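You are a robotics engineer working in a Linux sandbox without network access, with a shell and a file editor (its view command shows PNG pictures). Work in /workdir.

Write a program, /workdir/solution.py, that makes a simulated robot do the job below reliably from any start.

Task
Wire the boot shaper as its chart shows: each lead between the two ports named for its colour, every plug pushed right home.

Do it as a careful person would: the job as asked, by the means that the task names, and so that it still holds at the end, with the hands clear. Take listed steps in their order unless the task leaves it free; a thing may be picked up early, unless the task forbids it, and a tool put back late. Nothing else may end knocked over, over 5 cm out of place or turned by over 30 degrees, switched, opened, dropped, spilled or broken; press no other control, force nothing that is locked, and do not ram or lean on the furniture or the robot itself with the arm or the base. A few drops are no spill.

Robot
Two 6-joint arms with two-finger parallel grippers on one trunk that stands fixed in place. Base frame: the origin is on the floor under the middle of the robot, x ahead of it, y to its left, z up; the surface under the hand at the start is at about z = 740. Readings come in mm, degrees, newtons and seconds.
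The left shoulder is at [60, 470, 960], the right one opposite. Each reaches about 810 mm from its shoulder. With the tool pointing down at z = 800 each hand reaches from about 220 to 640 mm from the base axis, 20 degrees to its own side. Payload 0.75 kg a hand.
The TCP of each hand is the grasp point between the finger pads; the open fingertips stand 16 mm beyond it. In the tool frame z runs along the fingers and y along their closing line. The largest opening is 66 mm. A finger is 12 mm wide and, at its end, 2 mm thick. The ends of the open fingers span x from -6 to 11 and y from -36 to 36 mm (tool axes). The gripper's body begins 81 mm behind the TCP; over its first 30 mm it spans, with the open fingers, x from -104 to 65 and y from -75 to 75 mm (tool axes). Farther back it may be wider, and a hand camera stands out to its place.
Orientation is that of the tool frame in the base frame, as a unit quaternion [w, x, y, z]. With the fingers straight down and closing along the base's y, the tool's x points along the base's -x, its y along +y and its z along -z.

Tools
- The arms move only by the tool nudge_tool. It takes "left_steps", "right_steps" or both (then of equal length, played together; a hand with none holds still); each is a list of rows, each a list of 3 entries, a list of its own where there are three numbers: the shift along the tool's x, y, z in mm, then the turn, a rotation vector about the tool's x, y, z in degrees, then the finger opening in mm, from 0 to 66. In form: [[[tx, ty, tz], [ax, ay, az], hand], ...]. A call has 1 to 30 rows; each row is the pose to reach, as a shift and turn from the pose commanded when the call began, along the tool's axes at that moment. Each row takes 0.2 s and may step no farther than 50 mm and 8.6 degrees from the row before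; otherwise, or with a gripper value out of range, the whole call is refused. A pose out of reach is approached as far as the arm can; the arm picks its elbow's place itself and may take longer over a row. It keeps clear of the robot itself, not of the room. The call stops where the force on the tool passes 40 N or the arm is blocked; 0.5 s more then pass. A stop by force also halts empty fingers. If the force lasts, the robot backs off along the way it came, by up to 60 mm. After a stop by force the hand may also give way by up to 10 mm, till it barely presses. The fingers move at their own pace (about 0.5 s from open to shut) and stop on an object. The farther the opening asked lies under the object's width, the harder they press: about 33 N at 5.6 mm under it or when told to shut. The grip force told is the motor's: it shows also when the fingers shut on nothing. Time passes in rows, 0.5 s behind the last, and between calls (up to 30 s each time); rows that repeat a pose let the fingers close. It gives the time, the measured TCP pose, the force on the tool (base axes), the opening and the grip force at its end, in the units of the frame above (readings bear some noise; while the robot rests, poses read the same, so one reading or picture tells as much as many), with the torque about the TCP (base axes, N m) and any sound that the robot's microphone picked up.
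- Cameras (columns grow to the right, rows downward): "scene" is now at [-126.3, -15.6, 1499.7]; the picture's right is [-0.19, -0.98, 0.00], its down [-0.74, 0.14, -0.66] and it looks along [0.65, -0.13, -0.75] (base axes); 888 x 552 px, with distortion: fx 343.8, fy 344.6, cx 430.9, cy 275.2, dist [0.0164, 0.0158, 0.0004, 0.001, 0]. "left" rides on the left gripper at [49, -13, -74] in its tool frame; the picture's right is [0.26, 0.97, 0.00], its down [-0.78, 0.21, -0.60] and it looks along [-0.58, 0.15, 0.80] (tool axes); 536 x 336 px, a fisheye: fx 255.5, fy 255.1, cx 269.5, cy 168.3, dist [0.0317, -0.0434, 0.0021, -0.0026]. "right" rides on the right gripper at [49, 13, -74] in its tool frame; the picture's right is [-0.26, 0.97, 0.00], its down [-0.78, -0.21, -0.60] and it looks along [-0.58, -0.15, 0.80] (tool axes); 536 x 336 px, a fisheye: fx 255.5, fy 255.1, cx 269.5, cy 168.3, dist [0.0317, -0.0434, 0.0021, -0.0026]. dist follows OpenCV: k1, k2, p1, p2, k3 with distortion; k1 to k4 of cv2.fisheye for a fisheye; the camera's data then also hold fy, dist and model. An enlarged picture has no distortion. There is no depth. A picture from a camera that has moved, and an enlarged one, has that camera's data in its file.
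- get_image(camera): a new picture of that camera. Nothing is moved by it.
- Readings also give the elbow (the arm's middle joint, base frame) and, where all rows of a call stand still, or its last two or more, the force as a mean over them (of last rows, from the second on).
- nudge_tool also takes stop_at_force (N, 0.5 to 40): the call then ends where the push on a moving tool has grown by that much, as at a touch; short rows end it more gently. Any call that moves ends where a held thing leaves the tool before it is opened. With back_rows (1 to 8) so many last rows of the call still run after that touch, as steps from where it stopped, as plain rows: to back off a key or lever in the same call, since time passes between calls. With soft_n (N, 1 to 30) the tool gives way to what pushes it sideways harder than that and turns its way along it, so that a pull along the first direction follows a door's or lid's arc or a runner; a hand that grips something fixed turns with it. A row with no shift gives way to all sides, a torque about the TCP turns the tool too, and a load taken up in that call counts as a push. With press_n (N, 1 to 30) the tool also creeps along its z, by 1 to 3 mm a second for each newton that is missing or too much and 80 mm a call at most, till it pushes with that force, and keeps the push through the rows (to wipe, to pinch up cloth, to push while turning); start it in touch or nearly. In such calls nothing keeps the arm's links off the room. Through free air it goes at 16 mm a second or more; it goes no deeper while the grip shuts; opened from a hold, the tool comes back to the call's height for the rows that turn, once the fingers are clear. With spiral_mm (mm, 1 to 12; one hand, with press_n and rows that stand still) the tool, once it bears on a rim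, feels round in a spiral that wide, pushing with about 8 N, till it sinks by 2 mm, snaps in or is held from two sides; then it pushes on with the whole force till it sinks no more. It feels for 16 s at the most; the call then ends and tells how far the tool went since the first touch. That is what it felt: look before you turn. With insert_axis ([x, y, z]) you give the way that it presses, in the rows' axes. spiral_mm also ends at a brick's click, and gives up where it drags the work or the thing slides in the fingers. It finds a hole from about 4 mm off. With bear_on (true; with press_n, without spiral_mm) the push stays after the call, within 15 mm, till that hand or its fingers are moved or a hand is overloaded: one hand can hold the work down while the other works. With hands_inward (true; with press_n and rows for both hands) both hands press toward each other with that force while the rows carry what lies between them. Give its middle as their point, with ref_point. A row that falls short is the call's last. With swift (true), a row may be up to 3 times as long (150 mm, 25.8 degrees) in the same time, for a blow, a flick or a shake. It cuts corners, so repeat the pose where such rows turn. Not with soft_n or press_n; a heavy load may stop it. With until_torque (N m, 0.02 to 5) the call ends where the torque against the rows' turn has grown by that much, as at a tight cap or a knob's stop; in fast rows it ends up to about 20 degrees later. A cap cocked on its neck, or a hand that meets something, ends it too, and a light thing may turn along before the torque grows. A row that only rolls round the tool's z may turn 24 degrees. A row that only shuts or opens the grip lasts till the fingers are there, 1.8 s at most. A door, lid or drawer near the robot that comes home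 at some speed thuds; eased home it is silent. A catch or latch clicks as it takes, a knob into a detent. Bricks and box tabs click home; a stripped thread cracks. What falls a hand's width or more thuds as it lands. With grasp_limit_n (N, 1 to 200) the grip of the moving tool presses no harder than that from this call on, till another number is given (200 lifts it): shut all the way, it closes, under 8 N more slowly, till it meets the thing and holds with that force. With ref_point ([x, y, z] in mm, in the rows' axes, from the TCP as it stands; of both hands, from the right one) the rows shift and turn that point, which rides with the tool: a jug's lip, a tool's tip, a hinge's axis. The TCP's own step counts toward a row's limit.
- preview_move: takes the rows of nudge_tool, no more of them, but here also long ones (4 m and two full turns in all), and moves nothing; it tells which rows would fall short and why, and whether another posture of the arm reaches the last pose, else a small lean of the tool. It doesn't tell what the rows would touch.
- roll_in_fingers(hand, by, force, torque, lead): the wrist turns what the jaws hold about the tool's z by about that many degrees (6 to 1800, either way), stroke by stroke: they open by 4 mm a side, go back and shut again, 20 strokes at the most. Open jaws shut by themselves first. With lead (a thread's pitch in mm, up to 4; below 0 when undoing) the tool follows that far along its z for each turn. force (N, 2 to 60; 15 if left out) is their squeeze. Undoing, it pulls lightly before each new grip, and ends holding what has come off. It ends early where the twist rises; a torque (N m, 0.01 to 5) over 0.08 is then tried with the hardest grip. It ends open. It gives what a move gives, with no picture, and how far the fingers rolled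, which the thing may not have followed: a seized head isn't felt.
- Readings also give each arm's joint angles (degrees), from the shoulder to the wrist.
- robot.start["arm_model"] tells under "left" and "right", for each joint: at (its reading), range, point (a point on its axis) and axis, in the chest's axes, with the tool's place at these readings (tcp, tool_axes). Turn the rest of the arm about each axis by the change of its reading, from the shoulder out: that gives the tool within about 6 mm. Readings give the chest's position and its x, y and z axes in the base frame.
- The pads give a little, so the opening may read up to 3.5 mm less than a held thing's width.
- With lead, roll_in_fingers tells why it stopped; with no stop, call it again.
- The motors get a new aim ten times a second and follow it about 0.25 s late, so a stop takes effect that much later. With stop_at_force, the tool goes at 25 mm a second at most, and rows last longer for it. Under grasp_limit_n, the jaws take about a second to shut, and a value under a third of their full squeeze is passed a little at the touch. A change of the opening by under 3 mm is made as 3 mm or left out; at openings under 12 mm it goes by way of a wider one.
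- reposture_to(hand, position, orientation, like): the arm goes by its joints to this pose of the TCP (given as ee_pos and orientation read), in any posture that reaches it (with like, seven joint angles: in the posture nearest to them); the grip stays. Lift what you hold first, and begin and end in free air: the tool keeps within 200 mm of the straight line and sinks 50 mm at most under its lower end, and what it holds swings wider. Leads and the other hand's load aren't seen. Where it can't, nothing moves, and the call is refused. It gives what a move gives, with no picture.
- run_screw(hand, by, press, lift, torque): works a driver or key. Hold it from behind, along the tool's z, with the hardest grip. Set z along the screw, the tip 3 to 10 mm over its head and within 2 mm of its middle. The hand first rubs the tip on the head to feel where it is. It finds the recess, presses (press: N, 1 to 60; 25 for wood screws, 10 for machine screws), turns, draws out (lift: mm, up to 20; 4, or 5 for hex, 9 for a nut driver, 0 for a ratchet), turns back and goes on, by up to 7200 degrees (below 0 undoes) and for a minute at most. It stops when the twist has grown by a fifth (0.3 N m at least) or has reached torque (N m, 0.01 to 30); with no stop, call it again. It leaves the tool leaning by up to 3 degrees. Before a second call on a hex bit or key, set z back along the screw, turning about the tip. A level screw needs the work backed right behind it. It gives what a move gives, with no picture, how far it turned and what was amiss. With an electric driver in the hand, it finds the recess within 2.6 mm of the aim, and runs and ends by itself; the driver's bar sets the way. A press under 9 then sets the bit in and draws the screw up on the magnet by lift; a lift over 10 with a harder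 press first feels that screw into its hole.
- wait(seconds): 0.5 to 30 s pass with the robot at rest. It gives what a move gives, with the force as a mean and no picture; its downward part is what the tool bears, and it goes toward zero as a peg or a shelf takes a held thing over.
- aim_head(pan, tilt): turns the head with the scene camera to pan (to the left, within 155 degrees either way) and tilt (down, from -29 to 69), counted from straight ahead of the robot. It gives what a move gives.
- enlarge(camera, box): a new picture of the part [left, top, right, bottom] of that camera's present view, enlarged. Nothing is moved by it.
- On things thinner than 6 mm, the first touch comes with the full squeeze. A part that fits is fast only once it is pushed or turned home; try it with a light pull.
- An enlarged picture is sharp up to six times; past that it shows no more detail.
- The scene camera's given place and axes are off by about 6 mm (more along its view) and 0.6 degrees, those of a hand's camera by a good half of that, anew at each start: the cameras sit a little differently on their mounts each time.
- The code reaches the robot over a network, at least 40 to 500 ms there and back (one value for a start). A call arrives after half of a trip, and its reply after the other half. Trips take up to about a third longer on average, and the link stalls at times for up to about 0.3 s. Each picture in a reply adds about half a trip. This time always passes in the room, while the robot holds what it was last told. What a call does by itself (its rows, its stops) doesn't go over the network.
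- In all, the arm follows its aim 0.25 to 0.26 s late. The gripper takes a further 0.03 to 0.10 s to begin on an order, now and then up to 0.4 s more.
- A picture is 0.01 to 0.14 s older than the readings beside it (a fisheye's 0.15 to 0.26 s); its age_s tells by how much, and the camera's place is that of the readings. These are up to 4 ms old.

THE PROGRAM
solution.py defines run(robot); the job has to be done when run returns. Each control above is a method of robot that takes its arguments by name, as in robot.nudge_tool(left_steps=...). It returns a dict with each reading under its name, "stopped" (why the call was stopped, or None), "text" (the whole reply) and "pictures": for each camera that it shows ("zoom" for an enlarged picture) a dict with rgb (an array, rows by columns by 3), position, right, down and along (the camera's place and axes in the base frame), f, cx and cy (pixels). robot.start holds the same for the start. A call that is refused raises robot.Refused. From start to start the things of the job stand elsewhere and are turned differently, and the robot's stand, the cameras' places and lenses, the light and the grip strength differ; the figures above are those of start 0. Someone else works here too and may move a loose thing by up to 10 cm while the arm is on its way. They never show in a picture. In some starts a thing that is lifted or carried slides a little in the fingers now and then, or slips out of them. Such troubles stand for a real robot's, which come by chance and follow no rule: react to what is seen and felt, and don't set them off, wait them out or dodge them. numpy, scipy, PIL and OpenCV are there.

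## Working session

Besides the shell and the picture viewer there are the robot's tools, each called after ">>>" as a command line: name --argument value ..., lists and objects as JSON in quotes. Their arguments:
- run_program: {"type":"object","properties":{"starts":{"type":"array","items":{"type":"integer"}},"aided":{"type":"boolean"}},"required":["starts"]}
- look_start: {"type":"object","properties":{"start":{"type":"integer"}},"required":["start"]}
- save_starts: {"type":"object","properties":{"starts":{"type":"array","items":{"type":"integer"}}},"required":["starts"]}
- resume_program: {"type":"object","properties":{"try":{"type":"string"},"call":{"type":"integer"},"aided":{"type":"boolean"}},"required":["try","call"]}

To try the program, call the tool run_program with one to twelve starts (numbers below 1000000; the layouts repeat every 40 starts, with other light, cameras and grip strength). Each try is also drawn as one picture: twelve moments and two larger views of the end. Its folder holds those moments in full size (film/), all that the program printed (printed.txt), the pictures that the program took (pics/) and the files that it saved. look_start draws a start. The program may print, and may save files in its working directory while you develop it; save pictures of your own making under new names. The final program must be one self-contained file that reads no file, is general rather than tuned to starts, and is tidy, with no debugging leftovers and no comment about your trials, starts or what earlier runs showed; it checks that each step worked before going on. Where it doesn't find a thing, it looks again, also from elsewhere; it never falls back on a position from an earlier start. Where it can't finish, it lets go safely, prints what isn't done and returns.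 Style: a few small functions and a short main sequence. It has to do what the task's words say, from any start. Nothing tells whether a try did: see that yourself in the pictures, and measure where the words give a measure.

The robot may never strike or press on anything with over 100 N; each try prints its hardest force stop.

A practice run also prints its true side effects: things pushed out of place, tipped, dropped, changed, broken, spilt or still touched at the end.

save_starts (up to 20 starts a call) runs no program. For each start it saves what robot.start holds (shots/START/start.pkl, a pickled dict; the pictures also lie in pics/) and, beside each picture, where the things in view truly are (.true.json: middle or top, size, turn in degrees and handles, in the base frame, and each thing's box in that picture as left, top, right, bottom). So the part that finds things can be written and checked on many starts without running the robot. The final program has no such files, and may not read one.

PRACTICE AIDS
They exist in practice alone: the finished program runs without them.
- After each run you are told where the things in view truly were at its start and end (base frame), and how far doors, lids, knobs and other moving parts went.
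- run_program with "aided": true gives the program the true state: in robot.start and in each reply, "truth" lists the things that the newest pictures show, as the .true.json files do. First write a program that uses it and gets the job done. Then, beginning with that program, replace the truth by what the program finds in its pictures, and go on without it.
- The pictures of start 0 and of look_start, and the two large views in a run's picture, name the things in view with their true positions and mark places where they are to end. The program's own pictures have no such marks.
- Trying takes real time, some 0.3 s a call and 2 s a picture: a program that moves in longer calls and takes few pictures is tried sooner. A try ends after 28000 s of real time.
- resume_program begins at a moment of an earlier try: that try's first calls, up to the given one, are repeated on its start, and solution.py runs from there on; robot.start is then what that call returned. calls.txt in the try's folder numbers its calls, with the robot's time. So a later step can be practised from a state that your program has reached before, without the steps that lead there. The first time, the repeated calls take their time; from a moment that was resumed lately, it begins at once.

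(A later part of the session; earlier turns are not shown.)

>>> run_program --starts '[200,203,207,211,214,218,222,225,229,233,236,244]'

```text
start 200: the program ran to its end; ended at 892 s after 500 calls; force stops 2, the hardest at 43 N; side effects: none; picture: runs/047_start200/film.png
truly, at the start (base frame, mm): red lead middle [444.0, 217.0, 743.0]; red plug middle [387.0, 353.0, 747.0], turned -83.0 degrees; red plug middle [464.0, 67.0, 747.0], turned -72.0 degrees; green lead middle [460.0, -212.0, 744.0]; green plug middle [462.0, -58.0, 746.0], turned 117.0 degrees; green plug middle [376.0, -324.0, 746.0], turned 0.0 degrees; black lead middle [305.0, 131.0, 743.0]; black plug middle [258.0, 273.0, 746.0], turned -17.0 degrees; black plug middle [251.0, -7.0, 746.0], turned -166.0 degrees; yellow lead middle [329.0, -356.0, 743.0]; yellow plug middle [244.0, -239.0, 746.0], turned 1.0 degrees; yellow plug middle [326.0, -506.0, 746.0], turned -146.0 degrees; blue lead middle [455.0, -315.0, 743.0]; blue plug middle [379.0, -193.0, 747.0], turned -38.0 degrees; blue plug middle [485.0, -470.0, 747.0], turned -82.0 degrees
truly, at the end (base frame, mm): red lead middle [518.0, 140.0, 844.0]; red plug middle [532.0, 62.0, 789.0], turned 1.0 degrees; red plug middle [529.0, 240.0, 789.0], turned 6.0 degrees; green lead middle [512.0, 70.0, 839.0]; green plug middle [529.0, 184.0, 797.0], turned -90.0 degrees; green plug middle [532.0, 6.0, 797.0], turned -165.0 degrees; black lead middle [455.0, -9.0, 847.0]; black plug middle [532.0, -50.0, 797.0], turned -25.0 degrees; black plug middle [344.0, -50.0, 797.0], turned 89.0 degrees; yellow lead middle [567.0, -186.0, 864.0]; yellow plug middle [532.0, -106.0, 797.0], turned -5.0 degrees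; yellow plug middle [529.0, -284.0, 797.0], turned 177.0 degrees; blue lead middle [532.0, -244.0, 852.0]; blue plug middle [529.0, -340.0, 789.0], turned 170.0 degrees; blue plug middle [532.0, -162.0, 789.0], turned 178.0 degrees; pressure stud middle [267.0, 631.0, 758.0], turned -90.0 degrees
truly, parts that move: spares box lid flap turns from 90 (shut) to 0 (open) degrees: 0 at the start, 0 to 0 on the way, 0 at the end

start 203: the program ran to its end; ended at 846 s after 454 calls; force stops 4, the hardest at 41 N; side effects: none; picture: runs/047_start203/film.png
truly, at the start (base frame, mm): red lead middle [454.0, 159.0, 744.0]; red plug middle [398.0, 298.0, 747.0], turned -42.0 degrees; red plug middle [417.0, 3.0, 747.0], turned -117.0 degrees; green lead middle [417.0, -275.0, 743.0]; green plug middle [420.0, -127.0, 746.0], turned -31.0 degrees; green plug middle [326.0, -391.0, 746.0], turned 71.0 degrees; black lead middle [442.0, 260.0, 743.0]; black plug middle [391.0, 400.0, 746.0], turned -13.0 degrees; black plug middle [392.0, 120.0, 746.0], turned -167.0 degrees; yellow lead middle [318.0, -319.0, 743.0]; yellow plug middle [237.0, -204.0, 746.0], turned 12.0 degrees; yellow plug middle [323.0, -470.0, 746.0], turned -179.0 degrees; blue lead middle [407.0, -341.0, 745.0]; blue plug middle [462.0, -198.0, 747.0], turned -158.0 degrees; blue plug middle [433.0, -493.0, 747.0], turned -23.0 degrees
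truly, at the end (base frame, mm): red lead middle [542.0, 205.0, 825.0]; red plug middle [529.0, 290.0, 789.0], turned -80.0 degrees; red plug middle [532.0, 112.0, 789.0], turned 179.0 degrees; green lead middle [515.0, 124.0, 813.0]; green plug middle [529.0, 234.0, 797.0], turned -174.0 degrees; green plug middle [532.0, 56.0, 797.0], turned -151.0 degrees; black lead middle [462.0, 33.0, 825.0]; black plug middle [532.0, 0.0, 797.0], turned -12.0 degrees; black plug middle [344.0, 0.0, 797.0], turned -79.0 degrees; yellow lead middle [565.0, -134.0, 864.0]; yellow plug middle [532.0, -56.0, 797.0], turned 2.0 degrees; yellow plug middle [529.0, -234.0, 797.0], turned 178.0 degrees; blue lead middle [528.0, -190.0, 817.0]; blue plug middle [529.0, -290.0, 789.0], turned -100.0 degrees; blue plug middle [532.0, -112.0, 789.0], turned -179.0 degrees; pressure stud middle [267.0, 681.0, 758.0], turned -90.0 degrees
truly, parts that move: spares box lid flap turns from 90 (shut) to 0 (open) degrees: 0 at the start, 0 to 0 on the way, 0 at the end

start 207: the program ran to its end; ended at 1409 s after 656 calls; force stops 6, the hardest at 40 N; side effects: none; picture: runs/047_start207/film.png
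truly, at the start (base frame, mm): red lead middle [508.0, 384.0, 750.0]; red plug middle [562.0, 528.0, 747.0], turned -125.0 degrees; red plug middle [456.0, 252.0, 747.0], turned -117.0 degrees; green lead middle [402.0, -144.0, 744.0]; green plug middle [373.0, 1.0, 746.0], turned -166.0 degrees; green plug middle [339.0, -277.0, 746.0], turned 179.0 degrees; black lead middle [436.0, 282.0, 743.0]; black plug middle [330.0, 386.0, 746.0], turned 12.0 degrees; black plug middle [451.0, 134.0, 746.0], turned -142.0 degrees; yellow lead middle [382.0, -217.0, 743.0]; yellow plug middle [304.0, -92.0, 746.0], turned 171.0 degrees; yellow plug middle [369.0, -364.0, 746.0], turned -164.0 degrees; blue lead middle [522.0, -74.0, 743.0]; blue plug middle [511.0, 86.0, 747.0], turned -93.0 degrees; blue plug middle [525.0, -210.0, 747.0], turned -106.0 degrees
truly, at the end (base frame, mm): red lead middle [588.0, 296.0, 856.0]; red plug middle [579.0, 390.0, 789.0], turned -29.0 degrees; red plug middle [582.0, 212.0, 789.0], turned 176.0 degrees; green lead middle [574.0, 223.0, 825.0]; green plug middle [582.0, 156.0, 797.0], turned -3.0 degrees; green plug middle [579.0, 334.0, 797.0], turned -172.0 degrees; black lead middle [512.0, 130.0, 836.0]; black plug middle [394.0, 100.0, 797.0], turned -83.0 degrees; black plug middle [582.0, 100.0, 797.0], turned 177.0 degrees; yellow lead middle [588.0, -38.0, 821.0]; yellow plug middle [582.0, 44.0, 797.0], turned -62.0 degrees; yellow plug middle [579.0, -134.0, 797.0], turned 179.0 degrees; blue lead middle [604.0, -96.0, 836.0]; blue plug middle [582.0, -12.0, 789.0], turned -23.0 degrees; blue plug middle [579.0, -190.0, 789.0], turned -91.0 degrees; spares box lid flap middle [472.0, -577.0, 741.0], turned to 0.0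 degrees (shut 90.0, open 0.0)
truly, parts that move: spares box lid flap turns from 90 (shut) to 0 (open) degrees: 0 at the start, 0 to 0 on the way, 0 at the end
A step failed: it is not where it was seen
A step failed: the plug slipped out of the fingers
A step failed: it is not where it was seen
A step failed: it is not where it was seen
A step failed: it is not where it was seen
A step failed: the plug or the port is not to be seen
A step failed: the fingers closed to 0.0 mm
A step failed: the plug lies askew in the fingers

start 211: the program ran to its end; ended at 970 s after 496 calls; force stops 0; side effects: none; picture: runs/047_start211/film.png
truly, at the start (base frame, mm): red lead middle [530.0, 378.0, 755.0]; red plug middle [551.0, 544.0, 747.0], turned 163.0 degrees; red plug middle [486.0, 255.0, 747.0], turned 17.0 degrees; green lead middle [457.0, -228.0, 743.0]; green plug middle [470.0, -81.0, 746.0], turned 27.0 degrees; green plug middle [358.0, -338.0, 746.0], turned -122.0 degrees; black lead middle [456.0, 293.0, 743.0]; black plug middle [462.0, 444.0, 746.0], turned -36.0 degrees; black plug middle [363.0, 182.0, 746.0], turned 175.0 degrees; yellow lead middle [343.0, -271.0, 743.0]; yellow plug middle [287.0, -136.0, 746.0], turned 2.0 degrees; yellow plug middle [308.0, -416.0, 746.0], turned -175.0 degrees; blue lead middle [430.0, -167.0, 746.0]; blue plug middle [521.0, -42.0, 747.0], turned -151.0 degrees; blue plug middle [420.0, -320.0, 747.0], turned -10.0 degrees
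truly, at the end (base frame, mm): red lead middle [566.0, 272.0, 842.0]; red plug middle [582.0, 162.0, 789.0], turned -2.0 degrees; red plug middle [579.0, 340.0, 789.0], turned -173.0 degrees; green lead middle [591.0, 195.0, 882.0]; green plug middle [579.0, 284.0, 797.0], turned 8.0 degrees; green plug middle [582.0, 106.0, 797.0], turned 91.0 degrees; black lead middle [498.0, 13.0, 841.0]; black plug middle [582.0, 50.0, 797.0], turned -18.0 degrees; black plug middle [394.0, 50.0, 797.0], turned 88.0 degrees; yellow lead middle [584.0, -78.0, 820.0]; yellow plug middle [582.0, -6.0, 797.0], turned 19.0 degrees; yellow plug middle [579.0, -184.0, 797.0], turned -178.0 degrees; blue lead middle [590.0, -175.0, 838.0]; blue plug middle [582.0, -62.0, 789.0], turned 12.0 degrees; blue plug middle [579.0, -240.0, 789.0], turned 92.0 degrees; spares box lid flap middle [472.0, -627.0, 741.0], turned to 0.0 degrees (shut 90.0, open 0.0)
truly, parts that move: spares box lid flap turns from 90 (shut) to 0 (open) degrees: 0 at the start, 0 to 0 on the way, 0 at the end
A step failed: the plug or the port is not to be seen

start 214: the program ran to its end; ended at 901 s after 505 calls; force stops 0; side effects: none; picture: runs/047_start214/film.png
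truly, at the start (base frame, mm): red lead middle [383.0, 346.0, 743.0]; red plug middle [315.0, 486.0, 747.0], turned -52.0 degrees; red plug middle [352.0, 193.0, 747.0], turned -111.0 degrees; green lead middle [362.0, -251.0, 746.0]; green plug middle [334.0, -112.0, 746.0], turned 72.0 degrees; green plug middle [302.0, -390.0, 746.0], turned -175.0 degrees; black lead middle [328.0, 269.0, 743.0]; black plug middle [306.0, 402.0, 746.0], turned -22.0 degrees; black plug middle [256.0, 126.0, 746.0], turned 170.0 degrees; yellow lead middle [298.0, -268.0, 743.0]; yellow plug middle [256.0, -127.0, 746.0], turned -15.0 degrees; yellow plug middle [248.0, -407.0, 746.0], turned -174.0 degrees; blue lead middle [407.0, -191.0, 743.0]; blue plug middle [369.0, -40.0, 747.0], turned -63.0 degrees; blue plug middle [352.0, -336.0, 747.0], turned 83.0 degrees
truly, at the end (base frame, mm): red lead middle [500.0, 234.0, 825.0]; red plug middle [532.0, 162.0, 789.0], turned -1.0 degrees; red plug middle [529.0, 340.0, 789.0], turned 118.0 degrees; green lead middle [558.0, 192.0, 878.0]; green plug middle [529.0, 284.0, 797.0], turned 7.0 degrees; green plug middle [532.0, 106.0, 797.0], turned -179.0 degrees; black lead middle [455.0, 82.0, 827.0]; black plug middle [344.0, 50.0, 797.0], turned -84.0 degrees; black plug middle [532.0, 50.0, 797.0], turned 176.0 degrees; yellow lead middle [567.0, -88.0, 862.0]; yellow plug middle [532.0, -6.0, 797.0], turned 15.0 degrees; yellow plug middle [529.0, -184.0, 797.0], turned -179.0 degrees; blue lead middle [498.0, -160.0, 855.0]; blue plug middle [529.0, -240.0, 789.0], turned -177.0 degrees; blue plug middle [532.0, -62.0, 789.0], turned -179.0 degrees; spares box lid flap middle [422.0, -627.0, 741.0], turned to 0.0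 degrees (shut 90.0, open 0.0)
truly, parts that move: spares box lid flap turns from 90 (shut) to 0 (open) degrees: 0 at the start, 0 to 0 on the way, 0 at the end
A step failed: the plug lies askew in the fingers

start 218: the program ran to its end; ended at 28 s after 20 calls; force stops 0; side effects: none; picture: runs/047_start218/film.png
truly, at the start (base frame, mm): red lead middle [476.0, 376.0, 756.0]; red plug middle [472.0, 542.0, 747.0], turned 147.0 degrees; red plug middle [468.0, 246.0, 747.0], turned 158.0 degrees; green lead middle [340.0, -225.0, 743.0]; green plug middle [304.0, -81.0, 746.0], turned 57.0 degrees; green plug middle [283.0, -360.0, 746.0], turned -178.0 degrees; black lead middle [413.0, 392.0, 743.0]; black plug middle [402.0, 540.0, 746.0], turned -31.0 degrees; black plug middle [327.0, 270.0, 746.0], turned 180.0 degrees; yellow lead middle [297.0, -153.0, 746.0]; yellow plug middle [258.0, -9.0, 746.0], turned 91.0 degrees; yellow plug middle [247.0, -289.0, 746.0], turned -103.0 degrees; blue lead middle [460.0, -244.0, 749.0]; blue plug middle [400.0, -117.0, 747.0], turned 40.0 degrees; blue plug middle [478.0, -402.0, 747.0], turned 132.0 degrees
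truly, at the end (base frame, mm): red lead middle [476.0, 376.0, 756.0]; red plug middle [472.0, 542.0, 747.0], turned 147.0 degrees; red plug middle [468.0, 246.0, 747.0], turned 158.0 degrees; green lead middle [340.0, -225.0, 743.0]; green plug middle [304.0, -81.0, 746.0], turned 57.0 degrees; green plug middle [283.0, -360.0, 746.0], turned -178.0 degrees; black lead middle [413.0, 392.0, 743.0]; black plug middle [402.0, 540.0, 746.0], turned -31.0 degrees; black plug middle [327.0, 270.0, 746.0], turned 180.0 degrees; yellow lead middle [297.0, -153.0, 746.0]; yellow plug middle [258.0, -9.0, 746.0], turned 91.0 degrees; yellow plug middle [247.0, -289.0, 746.0], turned -103.0 degrees; blue lead middle [460.0, -244.0, 749.0]; blue plug middle [400.0, -117.0, 747.0], turned 40.0 degrees; blue plug middle [478.0, -402.0, 747.0], turned 132.0 degrees; spares box lid flap middle [422.0, -627.0, 741.0], turned to 0.0 degrees (shut 90.0, open 0.0)
truly, parts that move: spares box lid flap turns from 90 (shut) to 0 (open) degrees: 0 at the start, 0 to 0 on the way, 0 at the end
A step failed: the boot shaper was not found
A step failed: the boot shaper was not found
Not done: the red lead is not home in LEFT FORM HEAT.
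Not done: the red lead is not home in HEAT L.
Not done: the blue lead is not home in RIGHT FORM HEAT.
Not done: the blue lead is not home in HEAT R.
Not done: the yellow lead is not home in RIGHT FORM PROBE.
Not done: the yellow lead is not home in PROBE R.
Not done: the green lead is not home in LEFT FORM PROBE.
Not done: the green lead is not home in PROBE L.
Not done: the black lead is not home in START SWITCH OUT.
Not done: the black lead is not home in START.

start 222: the program ran to its end; ended at 1439 s after 690 calls; force stops 3, the hardest at 46 N; side effects: none; picture: runs/047_start222/film.png
truly, at the start (base frame, mm): red lead middle [463.0, 193.0, 743.0]; red plug middle [399.0, 336.0, 747.0], turned -58.0 degrees; red plug middle [425.0, 41.0, 747.0], turned -117.0 degrees; green lead middle [433.0, -361.0, 743.0]; green plug middle [483.0, -224.0, 746.0], turned 151.0 degrees; green plug middle [468.0, -504.0, 746.0], turned 11.0 degrees; black lead middle [327.0, 158.0, 743.0]; black plug middle [274.0, 298.0, 746.0], turned -14.0 degrees; black plug middle [279.0, 18.0, 746.0], turned -164.0 degrees; yellow lead middle [461.0, -220.0, 743.0]; yellow plug middle [461.0, -72.0, 746.0], turned -30.0 degrees; yellow plug middle [372.0, -337.0, 746.0], turned 167.0 degrees; blue lead middle [485.0, -295.0, 748.0]; blue plug middle [525.0, -146.0, 747.0], turned -139.0 degrees; blue plug middle [529.0, -442.0, 747.0], turned -15.0 degrees
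truly, at the end (base frame, mm): red lead middle [583.0, 170.0, 853.0]; red plug middle [579.0, 240.0, 789.0], turned -3.0 degrees; red plug middle [582.0, 62.0, 789.0], turned 165.0 degrees; green lead middle [560.0, 96.0, 816.0]; green plug middle [579.0, 184.0, 797.0], turned -1.0 degrees; green plug middle [582.0, 6.0, 797.0], turned -152.0 degrees; black lead middle [511.0, -35.0, 830.0]; black plug middle [394.0, -50.0, 797.0], turned -93.0 degrees; black plug middle [582.0, -50.0, 797.0], turned -164.0 degrees; yellow lead middle [614.0, -194.0, 819.0]; yellow plug middle [582.0, -106.0, 797.0], turned 1.0 degrees; yellow plug middle [579.0, -284.0, 797.0], turned 178.0 degrees; blue lead middle [563.0, -242.0, 822.0]; blue plug middle [579.0, -340.0, 789.0], turned -2.0 degrees; blue plug middle [582.0, -162.0, 789.0], turned 180.0 degrees; pressure stud middle [317.0, 631.0, 758.0], turned -90.0 degrees
truly, parts that move: spares box lid flap turns from 90 (shut) to 0 (open) degrees: 0 at the start, 0 to 0 on the way, 0 at the end
A step failed: there is no room for the hand
A step failed: the right arm was held up
A step failed: the fingers closed to 0.0 mm
A step failed: no way to take the blue lead
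A step failed: no way to take the blue lead

start 225: the program ran to its end; ended at 951 s after 450 calls; force stops 0; side effects: none; picture: runs/047_start225/film.png
truly, at the start (base frame, mm): red lead middle [497.0, 316.0, 743.0]; red plug middle [474.0, 475.0, 747.0], turned -68.0 degrees; red plug middle [437.0, 182.0, 747.0], turned -144.0 degrees; green lead middle [400.0, -104.0, 745.0]; green plug middle [468.0, 24.0, 746.0], turned 158.0 degrees; green plug middle [414.0, -250.0, 746.0], turned -14.0 degrees; black lead middle [440.0, 390.0, 743.0]; black plug middle [424.0, 548.0, 746.0], turned -4.0 degrees; black plug middle [369.0, 273.0, 746.0], turned 179.0 degrees; yellow lead middle [362.0, -198.0, 743.0]; yellow plug middle [352.0, -51.0, 746.0], turned 60.0 degrees; yellow plug middle [283.0, -322.0, 746.0], turned 172.0 degrees; blue lead middle [532.0, -211.0, 769.0]; blue plug middle [513.0, -63.0, 747.0], turned -56.0 degrees; blue plug middle [523.0, -359.0, 747.0], turned -124.0 degrees
truly, at the end (base frame, mm): red lead middle [578.0, 251.0, 850.0]; red plug middle [582.0, 162.0, 789.0], turned -1.0 degrees; red plug middle [579.0, 340.0, 789.0], turned 13.0 degrees; green lead middle [546.0, 181.0, 843.0]; green plug middle [582.0, 106.0, 797.0], turned -1.0 degrees; green plug middle [579.0, 284.0, 797.0], turned 6.0 degrees; black lead middle [489.0, 20.0, 854.0]; black plug middle [582.0, 50.0, 797.0], turned -14.0 degrees; black plug middle [394.0, 50.0, 797.0], turned 97.0 degrees; yellow lead middle [612.0, -105.0, 859.0]; yellow plug middle [581.0, -6.0, 797.0], turned 18.0 degrees; yellow plug middle [579.0, -184.0, 797.0], turned 177.0 degrees; blue lead middle [572.0, -131.0, 860.0]; blue plug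 middle [579.0, -240.0, 789.0], turned -10.0 degrees; blue plug middle [582.0, -62.0, 789.0], turned -169.0 degrees; spares box lid flap middle [472.0, -627.0, 741.0], turned to 0.0 degrees (shut 90.0, open 0.0)
truly, parts that move: spares box lid flap turns from 90 (shut) to 0 (open) degrees: 0 at the start, 0 to 0 on the way, 0 at the end

start 229: the program ran to its end; ended at 1082 s after 530 calls; force stops 1, the hardest at 40 N; side effects: none; picture: runs/047_start229/film.png
truly, at the start (base frame, mm): red lead middle [392.0, 309.0, 743.0]; red plug middle [369.0, 466.0, 747.0], turned -71.0 degrees; red plug middle [317.0, 174.0, 747.0], turned -136.0 degrees; green lead middle [402.0, -183.0, 757.0]; green plug middle [351.0, -46.0, 746.0], turned -61.0 degrees; green plug middle [380.0, -324.0, 746.0], turned -59.0 degrees; black lead middle [337.0, 399.0, 743.0]; black plug middle [297.0, 555.0, 746.0], turned 73.0 degrees; black plug middle [289.0, 275.0, 746.0], turned -170.0 degrees; yellow lead middle [242.0, -160.0, 743.0]; yellow plug middle [204.0, -17.0, 746.0], turned -18.0 degrees; yellow plug middle [187.0, -297.0, 746.0], turned -174.0 degrees; blue lead middle [407.0, -216.0, 744.0]; blue plug middle [393.0, -51.0, 747.0], turned 177.0 degrees; blue plug middle [482.0, -333.0, 747.0], turned -173.0 degrees
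truly, at the end (base frame, mm): red lead middle [487.0, 261.0, 862.0]; red plug middle [482.0, 162.0, 789.0], turned 0.0 degrees; red plug middle [479.0, 340.0, 789.0], turned -62.0 degrees; green lead middle [476.0, 172.0, 819.0]; green plug middle [479.0, 284.0, 797.0], turned -160.0 degrees; green plug middle [482.0, 106.0, 797.0], turned -142.0 degrees; black lead middle [422.0, 57.0, 814.0]; black plug middle [482.0, 50.0, 800.0], turned 23.0 degrees; black plug middle [294.0, 50.0, 797.0], turned -85.0 degrees; yellow lead middle [479.0, -125.0, 825.0]; yellow plug middle [479.0, -184.0, 797.0], turned -1.0 degrees; yellow plug middle [482.0, -6.0, 797.0], turned -167.0 degrees; blue lead middle [451.0, -155.0, 835.0]; blue plug middle [479.0, -240.0, 789.0], turned 3.0 degrees; blue plug middle [482.0, -62.0, 789.0], turned -178.0 degrees; spares box lid flap middle [372.0, -627.0, 741.0], turned to 0.0 degrees (shut 90.0, open 0.0)
truly, parts that move: spares box lid flap turns from 90 (shut) to 0 (open) degrees: 0 at the start, 0 to 0 on the way, 0 at the end; spares box left lid wing turns from 90 (shut) to 0 (open) degrees: 0 at the start, 0 to 0 on the way, 0 at the end; spares box lid turns from 90 (shut) to 0 (open) degrees: 0 at the start, 0 to 0 on the way, 0 at the end
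A step failed: the plug lies askew in the fingers

start 233: the program ran to its end; ended at 1348 s after 576 calls; force stops 0; side effects: none; picture: runs/047_start233/film.png
truly, at the start (base frame, mm): red lead middle [454.0, 300.0, 743.0]; red plug middle [364.0, 428.0, 747.0], turned -54.0 degrees; red plug middle [447.0, 144.0, 747.0], turned -106.0 degrees; green lead middle [471.0, -205.0, 745.0]; green plug middle [480.0, -58.0, 746.0], turned -45.0 degrees; green plug middle [371.0, -310.0, 746.0], turned 162.0 degrees; black lead middle [388.0, 398.0, 744.0]; black plug middle [348.0, 541.0, 746.0], turned -71.0 degrees; black plug middle [327.0, 262.0, 746.0], turned 171.0 degrees; yellow lead middle [335.0, -237.0, 743.0]; yellow plug middle [296.0, -95.0, 746.0], turned -14.0 degrees; yellow plug middle [280.0, -374.0, 746.0], turned -178.0 degrees; blue lead middle [472.0, -197.0, 744.0]; blue plug middle [392.0, -66.0, 747.0], turned -121.0 degrees; blue plug middle [446.0, -349.0, 747.0], turned -8.0 degrees
truly, at the end (base frame, mm): red lead middle [590.0, 263.0, 815.0]; red plug middle [579.0, 340.0, 789.0], turned 16.0 degrees; red plug middle [582.0, 162.0, 789.0], turned 177.0 degrees; green lead middle [576.0, 193.0, 819.0]; green plug middle [582.0, 106.0, 797.0], turned -4.0 degrees; green plug middle [579.0, 284.0, 797.0], turned 4.0 degrees; black lead middle [501.0, 42.0, 840.0]; black plug middle [582.0, 50.0, 797.0], turned -24.0 degrees; black plug middle [394.0, 50.0, 797.0], turned -1.0 degrees; yellow lead middle [583.0, -72.0, 842.0]; yellow plug middle [582.0, -6.0, 797.0], turned 15.0 degrees; yellow plug middle [579.0, -184.0, 797.0], turned -179.0 degrees; blue lead middle [547.0, -166.0, 836.0];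 blue plug middle [582.0, -62.0, 789.0], turned -158.0 degrees; blue plug middle [579.0, -240.0, 789.0], turned -179.0 degrees; spares box lid flap middle [472.0, -627.0, 741.0], turned to 0.0 degrees (shut 90.0, open 0.0)
truly, parts that move: spares box lid flap turns from 90 (shut) to 0 (open) degrees: 0 at the start, 0 to 0 on the way, 0 at the end

start 236: the program ran to its end; ended at 960 s after 518 calls; force stops 0; side effects: none; picture: runs/047_start236/film.png
truly, at the start (base frame, mm): red lead middle [403.0, 311.0, 743.0]; red plug middle [426.0, 473.0, 747.0], turned -90.0 degrees; red plug middle [322.0, 196.0, 747.0], turned -156.0 degrees; green lead middle [305.0, -242.0, 743.0]; green plug middle [259.0, -101.0, 746.0], turned -14.0 degrees; green plug middle [258.0, -381.0, 746.0], turned -172.0 degrees; black lead middle [275.0, 312.0, 743.0]; black plug middle [196.0, 438.0, 746.0], turned -3.0 degrees; black plug middle [256.0, 165.0, 746.0], turned -152.0 degrees; yellow lead middle [265.0, -248.0, 743.0]; yellow plug middle [215.0, -110.0, 746.0], turned -13.0 degrees; yellow plug middle [222.0, -389.0, 746.0], turned -169.0 degrees; blue lead middle [412.0, -292.0, 743.0]; blue plug middle [414.0, -132.0, 747.0], turned -105.0 degrees; blue plug middle [329.0, -415.0, 747.0], turned -122.0 degrees
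truly, at the end (base frame, mm): red lead middle [475.0, 248.0, 862.0]; red plug middle [482.0, 162.0, 789.0], turned -1.0 degrees; red plug middle [479.0, 340.0, 789.0], turned 102.0 degrees; green lead middle [519.0, 205.0, 862.0]; green plug middle [479.0, 284.0, 797.0], turned -2.0 degrees; green plug middle [482.0, 106.0, 797.0], turned -132.0 degrees; black lead middle [411.0, 80.0, 832.0]; black plug middle [294.0, 50.0, 797.0], turned -92.0 degrees; black plug middle [482.0, 50.0, 797.0], turned -175.0 degrees; yellow lead middle [481.0, -128.0, 846.0]; yellow plug middle [479.0, -184.0, 797.0], turned -1.0 degrees; yellow plug middle [482.0, -6.0, 797.0], turned -174.0 degrees; blue lead middle [510.0, -149.0, 870.0]; blue plug middle [479.0, -240.0, 789.0], turned 172.0 degrees; blue plug middle [482.0, -62.0, 789.0], turned -178.0 degrees; spares box lid flap middle [372.0, -627.0, 741.0], turned to 0.0 degrees (shut 90.0, open 0.0)
truly, parts that move: spares box lid flap turns from 90 (shut) to 0 (open) degrees: 0 at the start, 0 to 0 on the way, 0 at the end; spares box left lid wing turns from 90 (shut) to 0 (open) degrees: 0 at the start, 0 to 0 on the way, 0 at the end; spares box lid turns from 90 (shut) to 0 (open) degrees: 0 at the start, 0 to 0 on the way, 0 at the end
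A step failed: the plug or the port is not to be seen
A step failed: the plug lies askew in the fingers

start 244: the program ran to its end; ended at 1019 s after 510 calls; force stops 1, the hardest at 49 N; side effects: none; picture: runs/047_start244/film.png
truly, at the start (base frame, mm): red lead middle [493.0, 268.0, 743.0]; red plug middle [416.0, 393.0, 747.0], turned -32.0 degrees; red plug middle [505.0, 111.0, 747.0], turned -100.0 degrees; green lead middle [402.0, -261.0, 744.0]; green plug middle [368.0, -117.0, 746.0], turned -173.0 degrees; green plug middle [343.0, -396.0, 746.0], turned -165.0 degrees; black lead middle [363.0, 196.0, 743.0]; black plug middle [339.0, 343.0, 746.0], turned -26.0 degrees; black plug middle [287.0, 68.0, 746.0], turned -175.0 degrees; yellow lead middle [358.0, -346.0, 743.0]; yellow plug middle [316.0, -205.0, 746.0], turned -12.0 degrees; yellow plug middle [307.0, -485.0, 746.0], turned -177.0 degrees; blue lead middle [521.0, -176.0, 743.0]; blue plug middle [493.0, -21.0, 747.0], turned -76.0 degrees; blue plug middle [530.0, -314.0, 747.0], turned -103.0 degrees
truly, at the end (base frame, mm): red lead middle [616.0, 215.0, 864.0]; red plug middle [579.0, 290.0, 789.0], turned 1.0 degrees; red plug middle [582.0, 112.0, 789.0], turned 178.0 degrees; green lead middle [591.0, 151.0, 816.0]; green plug middle [582.0, 56.0, 797.0], turned -14.0 degrees; green plug middle [579.0, 234.0, 797.0], turned -176.0 degrees; black lead middle [500.0, 40.0, 841.0]; black plug middle [394.0, 0.0, 797.0], turned -1.0 degrees; black plug middle [582.0, 0.0, 797.0], turned 156.0 degrees; yellow lead middle [578.0, -178.0, 842.0]; yellow plug middle [579.0, -234.0, 797.0], turned -8.0 degrees; yellow plug middle [582.0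, -56.0, 797.0], turned -170.0 degrees; blue lead middle [604.0, -187.0, 844.0]; blue plug middle [579.0, -290.0, 789.0], turned -88.0 degrees; blue plug middle [582.0, -112.0, 789.0], turned -178.0 degrees; pressure stud middle [317.0, 681.0, 758.0], turned -90.0 degrees
truly, parts that move: spares box lid flap turns from 90 (shut) to 0 (open) degrees: 0 at the start, 0 to 0 on the way, 0 at the end
A step failed: it is not where it was seen
```

```bash
cd /workdir && cp solution.py tmp/solution_047.py && cp -r src tmp/src_047 && ls runs/047_start218 runs/047_start218/pics && cat runs/047_start218/calls.txt | cut -c1-200 && cat src/90_main.py
```

```text
runs/047_start218:
calls.txt
film
film.png
pics
printed.txt
solution.py

runs/047_start218/pics:
000_left.json
000_left.png
000_right.json
000_right.png
000_scene.json
000_scene.png
007_zoom.json
007_zoom.png
008_zoom.json
008_zoom.png
010_scene.json
010_scene.png
012_scene.json
012_scene.png
014_scene.json
014_scene.png
015_zoom.json
015_zoom.png
016_zoom.json
016_zoom.png
018_scene.json
018_scene.png
020_scene.json
020_scene.png
022_scene.json
022_scene.png
1 4.5 s nudge_tool
2 5.4 s reposture_to
3 10.2 s nudge_tool
4 11.2 s reposture_to
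5 11.4 s enlarge
6 12.1 s enlarge
7 13.9 s aim_head
8 14.1 s get_image
9 16.2 s aim_head
10 16.4 s get_image
11 18.6 s aim_head
12 18.8 s get_image
13 19.9 s enlarge
14 20.7 s enlarge
15 22.6 s aim_head
16 22.8 s get_image
17 25.0 s aim_head
18 25.2 s get_image
19 27.7 s aim_head
20 27.9 s get_image


# ---------------------------------------------------------------- the job

MOST_MOVES, MOST_SETBACKS = 60, 6


def next_lead(cell):
    """The lead to work on: one side after the other, what lies on top first, the switch's lead last; trouble waits."""

    def rank(colour):
        side = [other for other in CHART if other == colour or SPANNED.get(colour) in CHART[other]]
        above = [other for other in SPANNED if cell.open_ports(other)]
        covers = [(other, lead) for other, lead in product(above, side)
                  if other != lead and lies_over(cell.cables[other], cell.cables[lead])]
        return (cell.tries[colour] // 7 + 2 * (colour not in SPANNED),
                sum(len(cell.open_ports(lead)) for lead in side), len(cell.open_ports(colour)),
                sum(other not in side for other, _ in covers), sum(lead == colour for _, lead in covers))

    return min((colour for colour in CHART if cell.due_ports(colour)), key=rank)


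def pins(cell, upper, lower):
    """Whether a loose lead lies over another, or has been drawn off it only as far as a plug's neck."""
    cable = cell.bench(BENCH)[cell.cables[upper] > 0]
    necks = [plug((-20, 0, 0)) for plug in cell.loose[lower] if cell.clearings[upper]]
    caught = any(distance(point, neck) < 8 for point, neck in product(cable, necks))
    return cell.anchor(upper) is None and (caught or lies_over(cell.cables[upper], cell.cables[lower]))


def in_the_way(cell, colour):
    """The lead to be moved before this one, or None: one that lies on top of it, else one that covers its port."""
    uppers, turns = (["black"], 2) if cell.anchor(colour) is None else (CHART, 4)
    for upper in uppers:
        if upper != colour and cell.clearings[upper] < turns and pins(cell, upper, colour):
            return upper
    covers = [cell.covered.get(port) for port in cell.due_ports(colour)]
    return covers[0] if covers and all(covers) else None


def choose_move(cell, colour, pinned):
    """The next move for this lead, from the head's pictures or else from the hands'."""
    cell.confirm(colour)
    plan = Plan(cell, colour, pinned)
    if not cell.loose[colour] and (cell.tries[colour] % 3 != 1 or not plan.tug()):
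        cell.search(colour)
    if move := plan.plug_move() or plan.tug():
        return move
    cell.setbacks[colour] += 2
    raise Trouble(f"no way to take the {colour} lead")


def carry_out(cell, arm, move):
    colour = move.grasp.colour
    spot = (move.spot or move.target @ move.grasp.tool).shifted(pick(cell, arm, move))
    if not move.port:
        lift(arm)
        set_down(cell, arm, spot)
        return let_go(arm, colour)
    for flatten in (move.spot is not None, True):
        if flatten:
            lift(arm)
            set_down(cell, arm, spot)
            arm.grip(0)
        lift(arm)
        insertion = Insertion(cell, arm, colour, move.port)
        if insertion.see_hold():
            return insertion.run()
    cell.bad_spots.append(spot.p)
    raise Trouble("the plug lies askew in the fingers")


def recover(cell, arm, move):
    """Lays down what the hand still holds in the air, and clears the hand."""
    try:
        if arm.opening == 0 and arm.gap > 2 and arm.pose.p[2] > move.target.p[2] + 30:
            set_down(cell, arm, move.spot or move.target @ move.grasp.tool)
    finally:
        let_go(arm, move.grasp.colour)


def start_over(cell, colour):
    """Unplugs a lead whose free end cannot be got at, and lays it out in the open."""
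    plug = next(plug for plug in cell.filled.values() if plug.colour == colour)
    cell.setbacks[colour] = 0
    try:
        plug.unplug()
        del cell.filled[plug.port]
        set_down(cell, plug.arm, Plan(cell, colour).retreat(plug.arm.hand, plug.port))
    finally:
        let_go(plug.arm, colour)


def advance(cell):
    """Takes one lead a step on, or moves another out of its way."""
    lead = next_lead(cell)
    colour = in_the_way(cell, lead) or lead
    free = cell.anchor(colour) is None
    cell.clearings[colour] += colour != lead
    cell.tries[colour] += 1
    if free:
        cell.setbacks[colour] = 0
    elif cell.setbacks[colour] >= MOST_SETBACKS:
        return start_over(cell, colour)
    move = choose_move(cell, colour, lead if free and colour != lead else None)
    try:
        carry_out(cell, cell.arms[move.hand], move)
    except (Trouble, cell.robot.Refused):
        cell.setbacks[colour] += 1
        recover(cell, cell.arms[move.hand], move)
        raise
    finally:
        cell.taken.append(move.target @ move.grasp.tool)


def attempt(step, cell):
    """Runs a step and tells whether it worked."""
    try:
        step(cell)
    except (Trouble, cell.robot.Refused) as trouble:
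        print(f"A step failed: {trouble}")
        return False
    return True


def run(robot):
    cell = Cell(robot)
    if any(attempt(Cell.prepare, cell) for _ in range(2)):
        for _ in range(MOST_MOVES):
            if not any(attempt(Cell.survey, cell) for _ in range(4)) or len(cell.filled) == len(PORTS):
                break
            attempt(advance, cell)
    attempt(Cell.clear, cell)
    for colour, ports in CHART.items():
        for port in ports:
            if port not in cell.filled or not cell.filled[port].done:
                print(f"Not done: the {colour} lead is not home in {port}.")
```

```bash
cd /workdir && cat src/10_geometry.py src/20_fit.py
```

```text
"""Wires the boot shaper: five leads, ten plugs, each pushed home in the port that the chart names.

Lengths are in mm. The rig's frame has its origin on the bench under the controller's START port.
A plug's frame has its origin in the middle of its body, x along the pin and z out of its upper face.
"""
from collections import Counter, namedtuple
from functools import cache, cached_property
from itertools import pairwise, product

import cv2
import numpy as np
from scipy import ndimage
from scipy.spatial.transform import Rotation

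BENCH = 740.0
DECK = 43.0
UP = np.array([0.0, 0.0, 1.0])
HANDS = ("left", "right")

PORTS = {"LEFT FORM HEAT": (-3, 293), "LEFT FORM PROBE": (-3, 237), "HEAT L": (0, 113), "PROBE L": (0, 56.5),
         "START": (0, 0), "PROBE R": (0, -56.5), "HEAT R": (0, -113), "RIGHT FORM PROBE": (-3, -237),
         "RIGHT FORM HEAT": (-3, -293), "START SWITCH OUT": (-190, 0)}
CHART = {"red": ("LEFT FORM HEAT", "HEAT L"), "blue": ("RIGHT FORM HEAT", "HEAT R"),
         "yellow": ("RIGHT FORM PROBE", "PROBE R"), "green": ("LEFT FORM PROBE", "PROBE L"),
         "black": ("START SWITCH OUT", "START")}
SPANNED = {"red": "LEFT FORM PROBE", "green": "HEAT L", "blue": "RIGHT FORM PROBE", "yellow": "HEAT R"}
WIDTH = {"red": 15.0, "blue": 15.0, "green": 12.0, "yellow": 12.0, "black": 12.0}
PIN = {"red": 30.0, "blue": 30.0, "green": 14.0, "yellow": 14.0, "black": 14.0}
HALF_BODY = 14.0
DISC_RADIUS = 12.5
SPAN = 320.0  # from plug to plug of a stretched lead

# The rig's solid parts as (x from, x to, y from, y to, height): controller, its display, the chart, the switch and
# its button; then on either side a form's base, its boot, the end of the bench where other things are kept, and
# the tabs by which the boxes are screwed down.
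SOLIDS = [(-37, 85, -145, 145, 41), (60, 90, -145, 145, 90), (165, 300, -215, 215, 330), (-280, -169, -30, 30, 41),
          (-266, -224, -21, 21, 68)]
SOLIDS += [(x0, x1, *sorted((side * y0, side * y1)), top) for side in (-1, 1)
           for x0, x1, y0, y1, top in ((-41, 149, 204, 325, 41), (62, 155, 205, 420, 245), (-400, 300, 600, 900, 130),
                                       (10, 37, 145, 172, 6), (42, 67, 186, 355, 6), (-243, -218, 30, 54, 6))]
BUTTON = (-245, 0, 62)
PLATFORM_EDGE, PLATFORM_TOP = 190.0, 845.0


# ---------------------------------------------------------------- geometry

def unit(v):
    return np.asarray(v, float) / max(np.linalg.norm(v), 1e-9)


def turn(vector):
    """Rotation matrix of a rotation vector in degrees."""
    return Rotation.from_rotvec(np.asarray(vector, float), degrees=True).as_matrix()


def about(axis, degrees):
    """Rotation matrix of a turn about x, y or z."""
    c, s, R = np.cos(np.radians(degrees)), np.sin(np.radians(degrees)), np.eye(3)
    i, j = (axis + 1) % 3, (axis + 2) % 3
    R[i, i], R[i, j], R[j, i], R[j, j] = c, -s, s, c
    return R


def turn_vector(R):
    return Rotation.from_matrix(R).as_rotvec(degrees=True)


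def angle(a, b):
    return np.degrees(np.arccos(np.clip(unit(a) @ unit(b), -1, 1)))


def distance(a, b):
    """On the level."""
    return np.hypot(*(a - b)[:2])


def heading(degrees):
    return np.array([np.cos(np.radians(degrees)), np.sin(np.radians(degrees)), 0.0])


def axes(x, z):
    """The frame with this x axis whose z axis comes nearest to z."""
    x = unit(x)
    y = unit(np.cross(z, x))
    return np.column_stack([x, y, np.cross(x, y)])


class Pose:
    def __init__(self, p=(0, 0, 0), R=np.eye(3)):
        self.p, self.R = np.array(p, float), np.array(R, float)

    def __call__(self, points):
        return self.p + np.asarray(points, float) @ self.R.T

    def __matmul__(self, other):
        return Pose(self(other.p), self.R @ other.R)

    @property
    def inv(self):
        return Pose(-self.p @ self.R, self.R.T)

    def shifted(self, by):
        return Pose(self.p + by, self.R)


def level(pose):
    """The pose of a plug laid flat."""
    return Pose(pose.p, axes(pose.R[:, 0] * [1, 1, 0], UP))


def clearance(points, boxes):
    """How far each point stays outside all boxes, which are given as pairs of corners."""
    points = np.asarray(points)[..., None, :]
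    return np.maximum(boxes[:, 0] - points, points - boxes[:, 1]).max(-1).min(-1)


# ---------------------------------------------------------------- pictures and outline fitting

class View:
    """A picture with its camera. Most of what it shows is grey, which tells its colour cast."""

    def __init__(self, picture, shift=0.0):
        u, _, v = np.linalg.svd(np.column_stack([picture["right"], picture["down"], picture["along"]]))
        self.pose = Pose(picture["position"], u @ v).shifted(shift)
        self.rgb = np.asarray(picture["rgb"], np.float32)
        self.rgb = self.rgb / np.median((self.rgb + 1) / (self.rgb + 1).mean(2, keepdims=True), (0, 1))
        self.f = np.array([picture["f"], picture.get("fy", picture["f"])])
        self.centre = np.array([picture["cx"], picture["cy"]])
        self.dist = np.asarray(picture.get("dist", np.zeros(5)), float)
        self.fisheye = picture.get("model") == "fisheye"

    def project(self, points):
        c = self.pose.inv(points)
        k = self.dist
        if self.fisheye:
            r = np.hypot(c[..., 0], c[..., 1]) + 1e-9
            a = np.minimum(np.arctan2(r, c[..., 2]), 1.5)
            xy = c[..., :2] * (a * np.polyval(np.r_[k[3::-1], 1], a * a) / r)[..., None]
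        else:
            xy = c[..., :2] / np.maximum(c[..., 2:], 1e-3)
            x, y = xy[..., 0], xy[..., 1]
            r2 = x * x + y * y
            tangential = np.stack([2 * k[2] * x * y + k[3] * (r2 + 2 * x * x),
                                   2 * k[3] * x * y + k[2] * (r2 + 2 * y * y)], -1)
            xy = xy * np.polyval([k[4], k[1], k[0], 1], r2)[..., None] + tangential
        return xy * self.f + self.centre

    def shows(self, uv, margin=1):
        size = np.array(self.rgb.shape[1::-1])
        return np.all((uv >= margin) & (uv <= size - 1 - margin), -1)

    def sample(self, uv):
        u, v = np.moveaxis(np.clip(uv, -10, 5000).astype(np.float32), -1, 0)
        return cv2.remap(self.rgb, u, v, cv2.INTER_CUBIC, borderMode=cv2.BORDER_REPLICATE).clip(0, 255)


def tint(rgb, colour):
    """How much of this colour the pixels have, in grey levels."""
    r, g, b = np.moveaxis(rgb, -1, 0)
    return {"red": r - np.maximum(g, b) - np.maximum(g - b, 0), "green": g - np.maximum(r, b),
            "blue": b - np.maximum(r, g), "yellow": np.minimum(r, g) - b, "black": -(r + g + b) / 3}[colour]


def lathe(*profile):
    a = np.linspace(0, 2 * np.pi, 32, endpoint=False)
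    return np.array([(x, r * np.cos(t), r * np.sin(t)) for x, r in profile for t in a])


def plug_shape(colour):
    """Convex parts of a plug, each with the colour that tells it from its ground (None for metal)."""
    corner, half, tip = 2.5, WIDTH[colour] / 2, HALF_BODY + PIN[colour]
    ball = np.array([unit(v) for v in product((0, 0.3, 0.6, 1), repeat=3) if max(v) == 1]) * corner
    body = np.vstack([(ball + np.array([HALF_BODY, half, half]) - corner) * s for s in product((-1, 1), repeat=3)])
    radius, blunt = (3.15, 1.7) if PIN[colour] > 20 else (1.7, 0.7)
    return [(body, colour), (lathe((HALF_BODY, radius), (tip - 2, radius), (tip, blunt)), None),
            (lathe((-HALF_BODY, 4.0), (-HALF_BODY - 10, 2.6)), "black")]


def finger_shape(gap, length=30.0):
    """The last stretch of both fingers in the tool's frame."""
    wedge = [(3.2 + s * (5.1 + flare * d), gap / 2 + y + swell * d, 16 - d) for s in (-1, 1) for d in (0, length)
             for y, flare, swell in ((0.0, 0.31, 0.07), (3.3, 0.18, 0.5))]
    return [(np.array(wedge) * [1, s, 1], "black") for s in (-1, 1)]


DISC = [(lathe((0, DISC_RADIUS), (0, DISC_RADIUS))[:32] @ turn([0, 90, 0]).T, "black")]


def hull(view, points):
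    uv = view.project(points).astype(np.float32)
    order = cv2.convexHull(uv, clockwise=False, returnPoints=False).ravel()
    return order, uv[order]


def outside(polygon, uv, margin):
    return cv2.pointPolygonTest(polygon, (float(uv[0]), float(uv[1])), True) < -margin


def part_mean(values, parts, k):
    return values[parts == k].sum() / max((parts == k).sum(), 1)


def outline(view, shape, pose, hiding=()):
    """Points on the shape's visible outline (shape's frame), their normals in the picture and their parts."""
    hulls = [hull(view, pose(part)) for part, _ in shape]
    covers = [uv for _, uv in hulls] + [hull(view, part)[1] for part in hiding]
    rows = []
    for k, (order, uv) in enumerate(hulls):
        corners = shape[k][0][np.r_[order, order[0]]]
        sides = np.roll(uv, -1, 0) - uv
        length = np.linalg.norm(sides, axis=1) + 1e-9
        ends = np.r_[0, np.cumsum(length)]
        for s in np.linspace(0, ends[-1], 110, endpoint=False):
            i = np.searchsorted(ends, s, side="right") - 1
            t = (s - ends[i]) / length[i]
            if all(outside(cover, uv[i] + t * sides[i], 1.5) for j, cover in enumerate(covers) if j != k):
                point = corners[i] + t * (corners[i + 1] - corners[i])
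                rows.append(np.r_[point, sides[i, ::-1] * [1, -1] / length[i], k])
    rows = np.array(rows).reshape(-1, 6)
    rows = rows[view.shows(view.project(pose(rows[:, :3])), 3)]
    return rows[:, :3], rows[:, 3:5], rows[:, 5].astype(int)


def edge_profiles(view, uv, normals, colours, offsets):
    """Edge strength, 0 to 1, along each normal. Where there is no colour to go by, soft edges are taken for shadows."""
    along = normals[:, ::-1] * [1, -1]
    line = uv[:, None] + offsets[:, None] * normals[:, None]
    rgb = sum(view.sample(line + s * along[:, None]) for s in (-1.5, 0, 1.5)) / 3
    slope = np.zeros(line.shape[:2])
    for colour in set(colours):
        rows = np.array([c == colour for c in colours])
        fall = -ndimage.gaussian_filter1d(tint(rgb[rows], colour or "black"), 1.6, axis=1, order=1)
        edge = np.maximum(fall, -{None: 1, "black": 0.6}.get(colour, 0) * fall)
        slope[rows] = 0.55 * (edge - ndimage.grey_opening(edge, (1, 11))) if colour in (None, "black") else edge
    slope /= ndimage.gaussian_filter1d(rgb.max(2), 4, axis=1) + 25
    return slope / (ndimage.maximum_filter1d(slope, 9, axis=1) + 0.008)


def moved(pose, step):
    return pose @ Pose(step[:3], turn(step[3:]))


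def fit(view, shape, guess, spread, hiding=(), keep=None):
    """Moves the shape, within about spread (shifts and turns in its frame), onto the picture's edges.

    Returns its pose and, for each part, the share of its outline that lies on an edge.
    """
    spread = np.asarray(spread, float)
    state, shares = np.zeros(6), np.zeros(len(shape))
    random = np.random.default_rng(0)
    for starts, reach, blurs in ((150, 70, (8, 5, 3, 2, 1.2)), (20, 16, (3, 2, 1.2)), (1, 8, (1.2, 0.8))):
        pose = moved(guess, state * spread)
        points, normals, parts = outline(view, shape, pose, hiding)
        if keep is not None:
            kept = keep(points)
            points, normals, parts = points[kept], normals[kept], parts[kept]
        if len(points) < 12:
            return guess, np.zeros(len(shape))
        uv = view.project(pose(points))
        nudged = (view.project(moved(guess, (state + 0.01 * e) * spread)(points)) for e in np.eye(6))
        J = np.column_stack([((other - uv) * normals).sum(1) * 100 for other in nudged])
        offsets = np.arange(-reach, reach + 0.1, 0.5)
        edges = edge_profiles(view, uv, normals, [shape[k][1] for k in parts], offsets)
        index = np.arange(len(points))
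        steps = random.normal(size=(starts, 6)) * random.random((starts, 1)) * (1.3 if reach > 20 else 0.2)
        steps[0] = 0

        def cell(steps):
            return np.clip(np.round((steps @ J.T + reach) * 2).astype(int), 0, len(offsets) - 1)

        for blur in blurs:
            mass = ndimage.gaussian_filter1d(edges ** 3, 2 * blur, axis=1, mode="constant") + 1e-6
            aim = ndimage.gaussian_filter1d(edges ** 3 * offsets, 2 * blur, axis=1, mode="constant") / mass
            for _ in range(5):
                at = cell(steps)
                weight = mass[index, at] / blur
                normal = np.einsum("sk,ki,kj->sij", weight, J, J, optimize=True) + np.eye(6)
                steps = np.linalg.solve(normal, ((weight * aim[index, at]) @ J - state)[..., None])[..., 0]
        found = ndimage.maximum_filter1d(edges, 3, axis=1)[index, cell(steps)]
        best = np.argmax((found ** 2).sum(1) - 1.5 * ((state + steps) ** 2).sum(1))
        state = state + steps[best]
        shares = np.array([part_mean(found[best] > 0.5, parts, k) for k in range(len(shape))])
    return moved(guess, state * spread), shares
```

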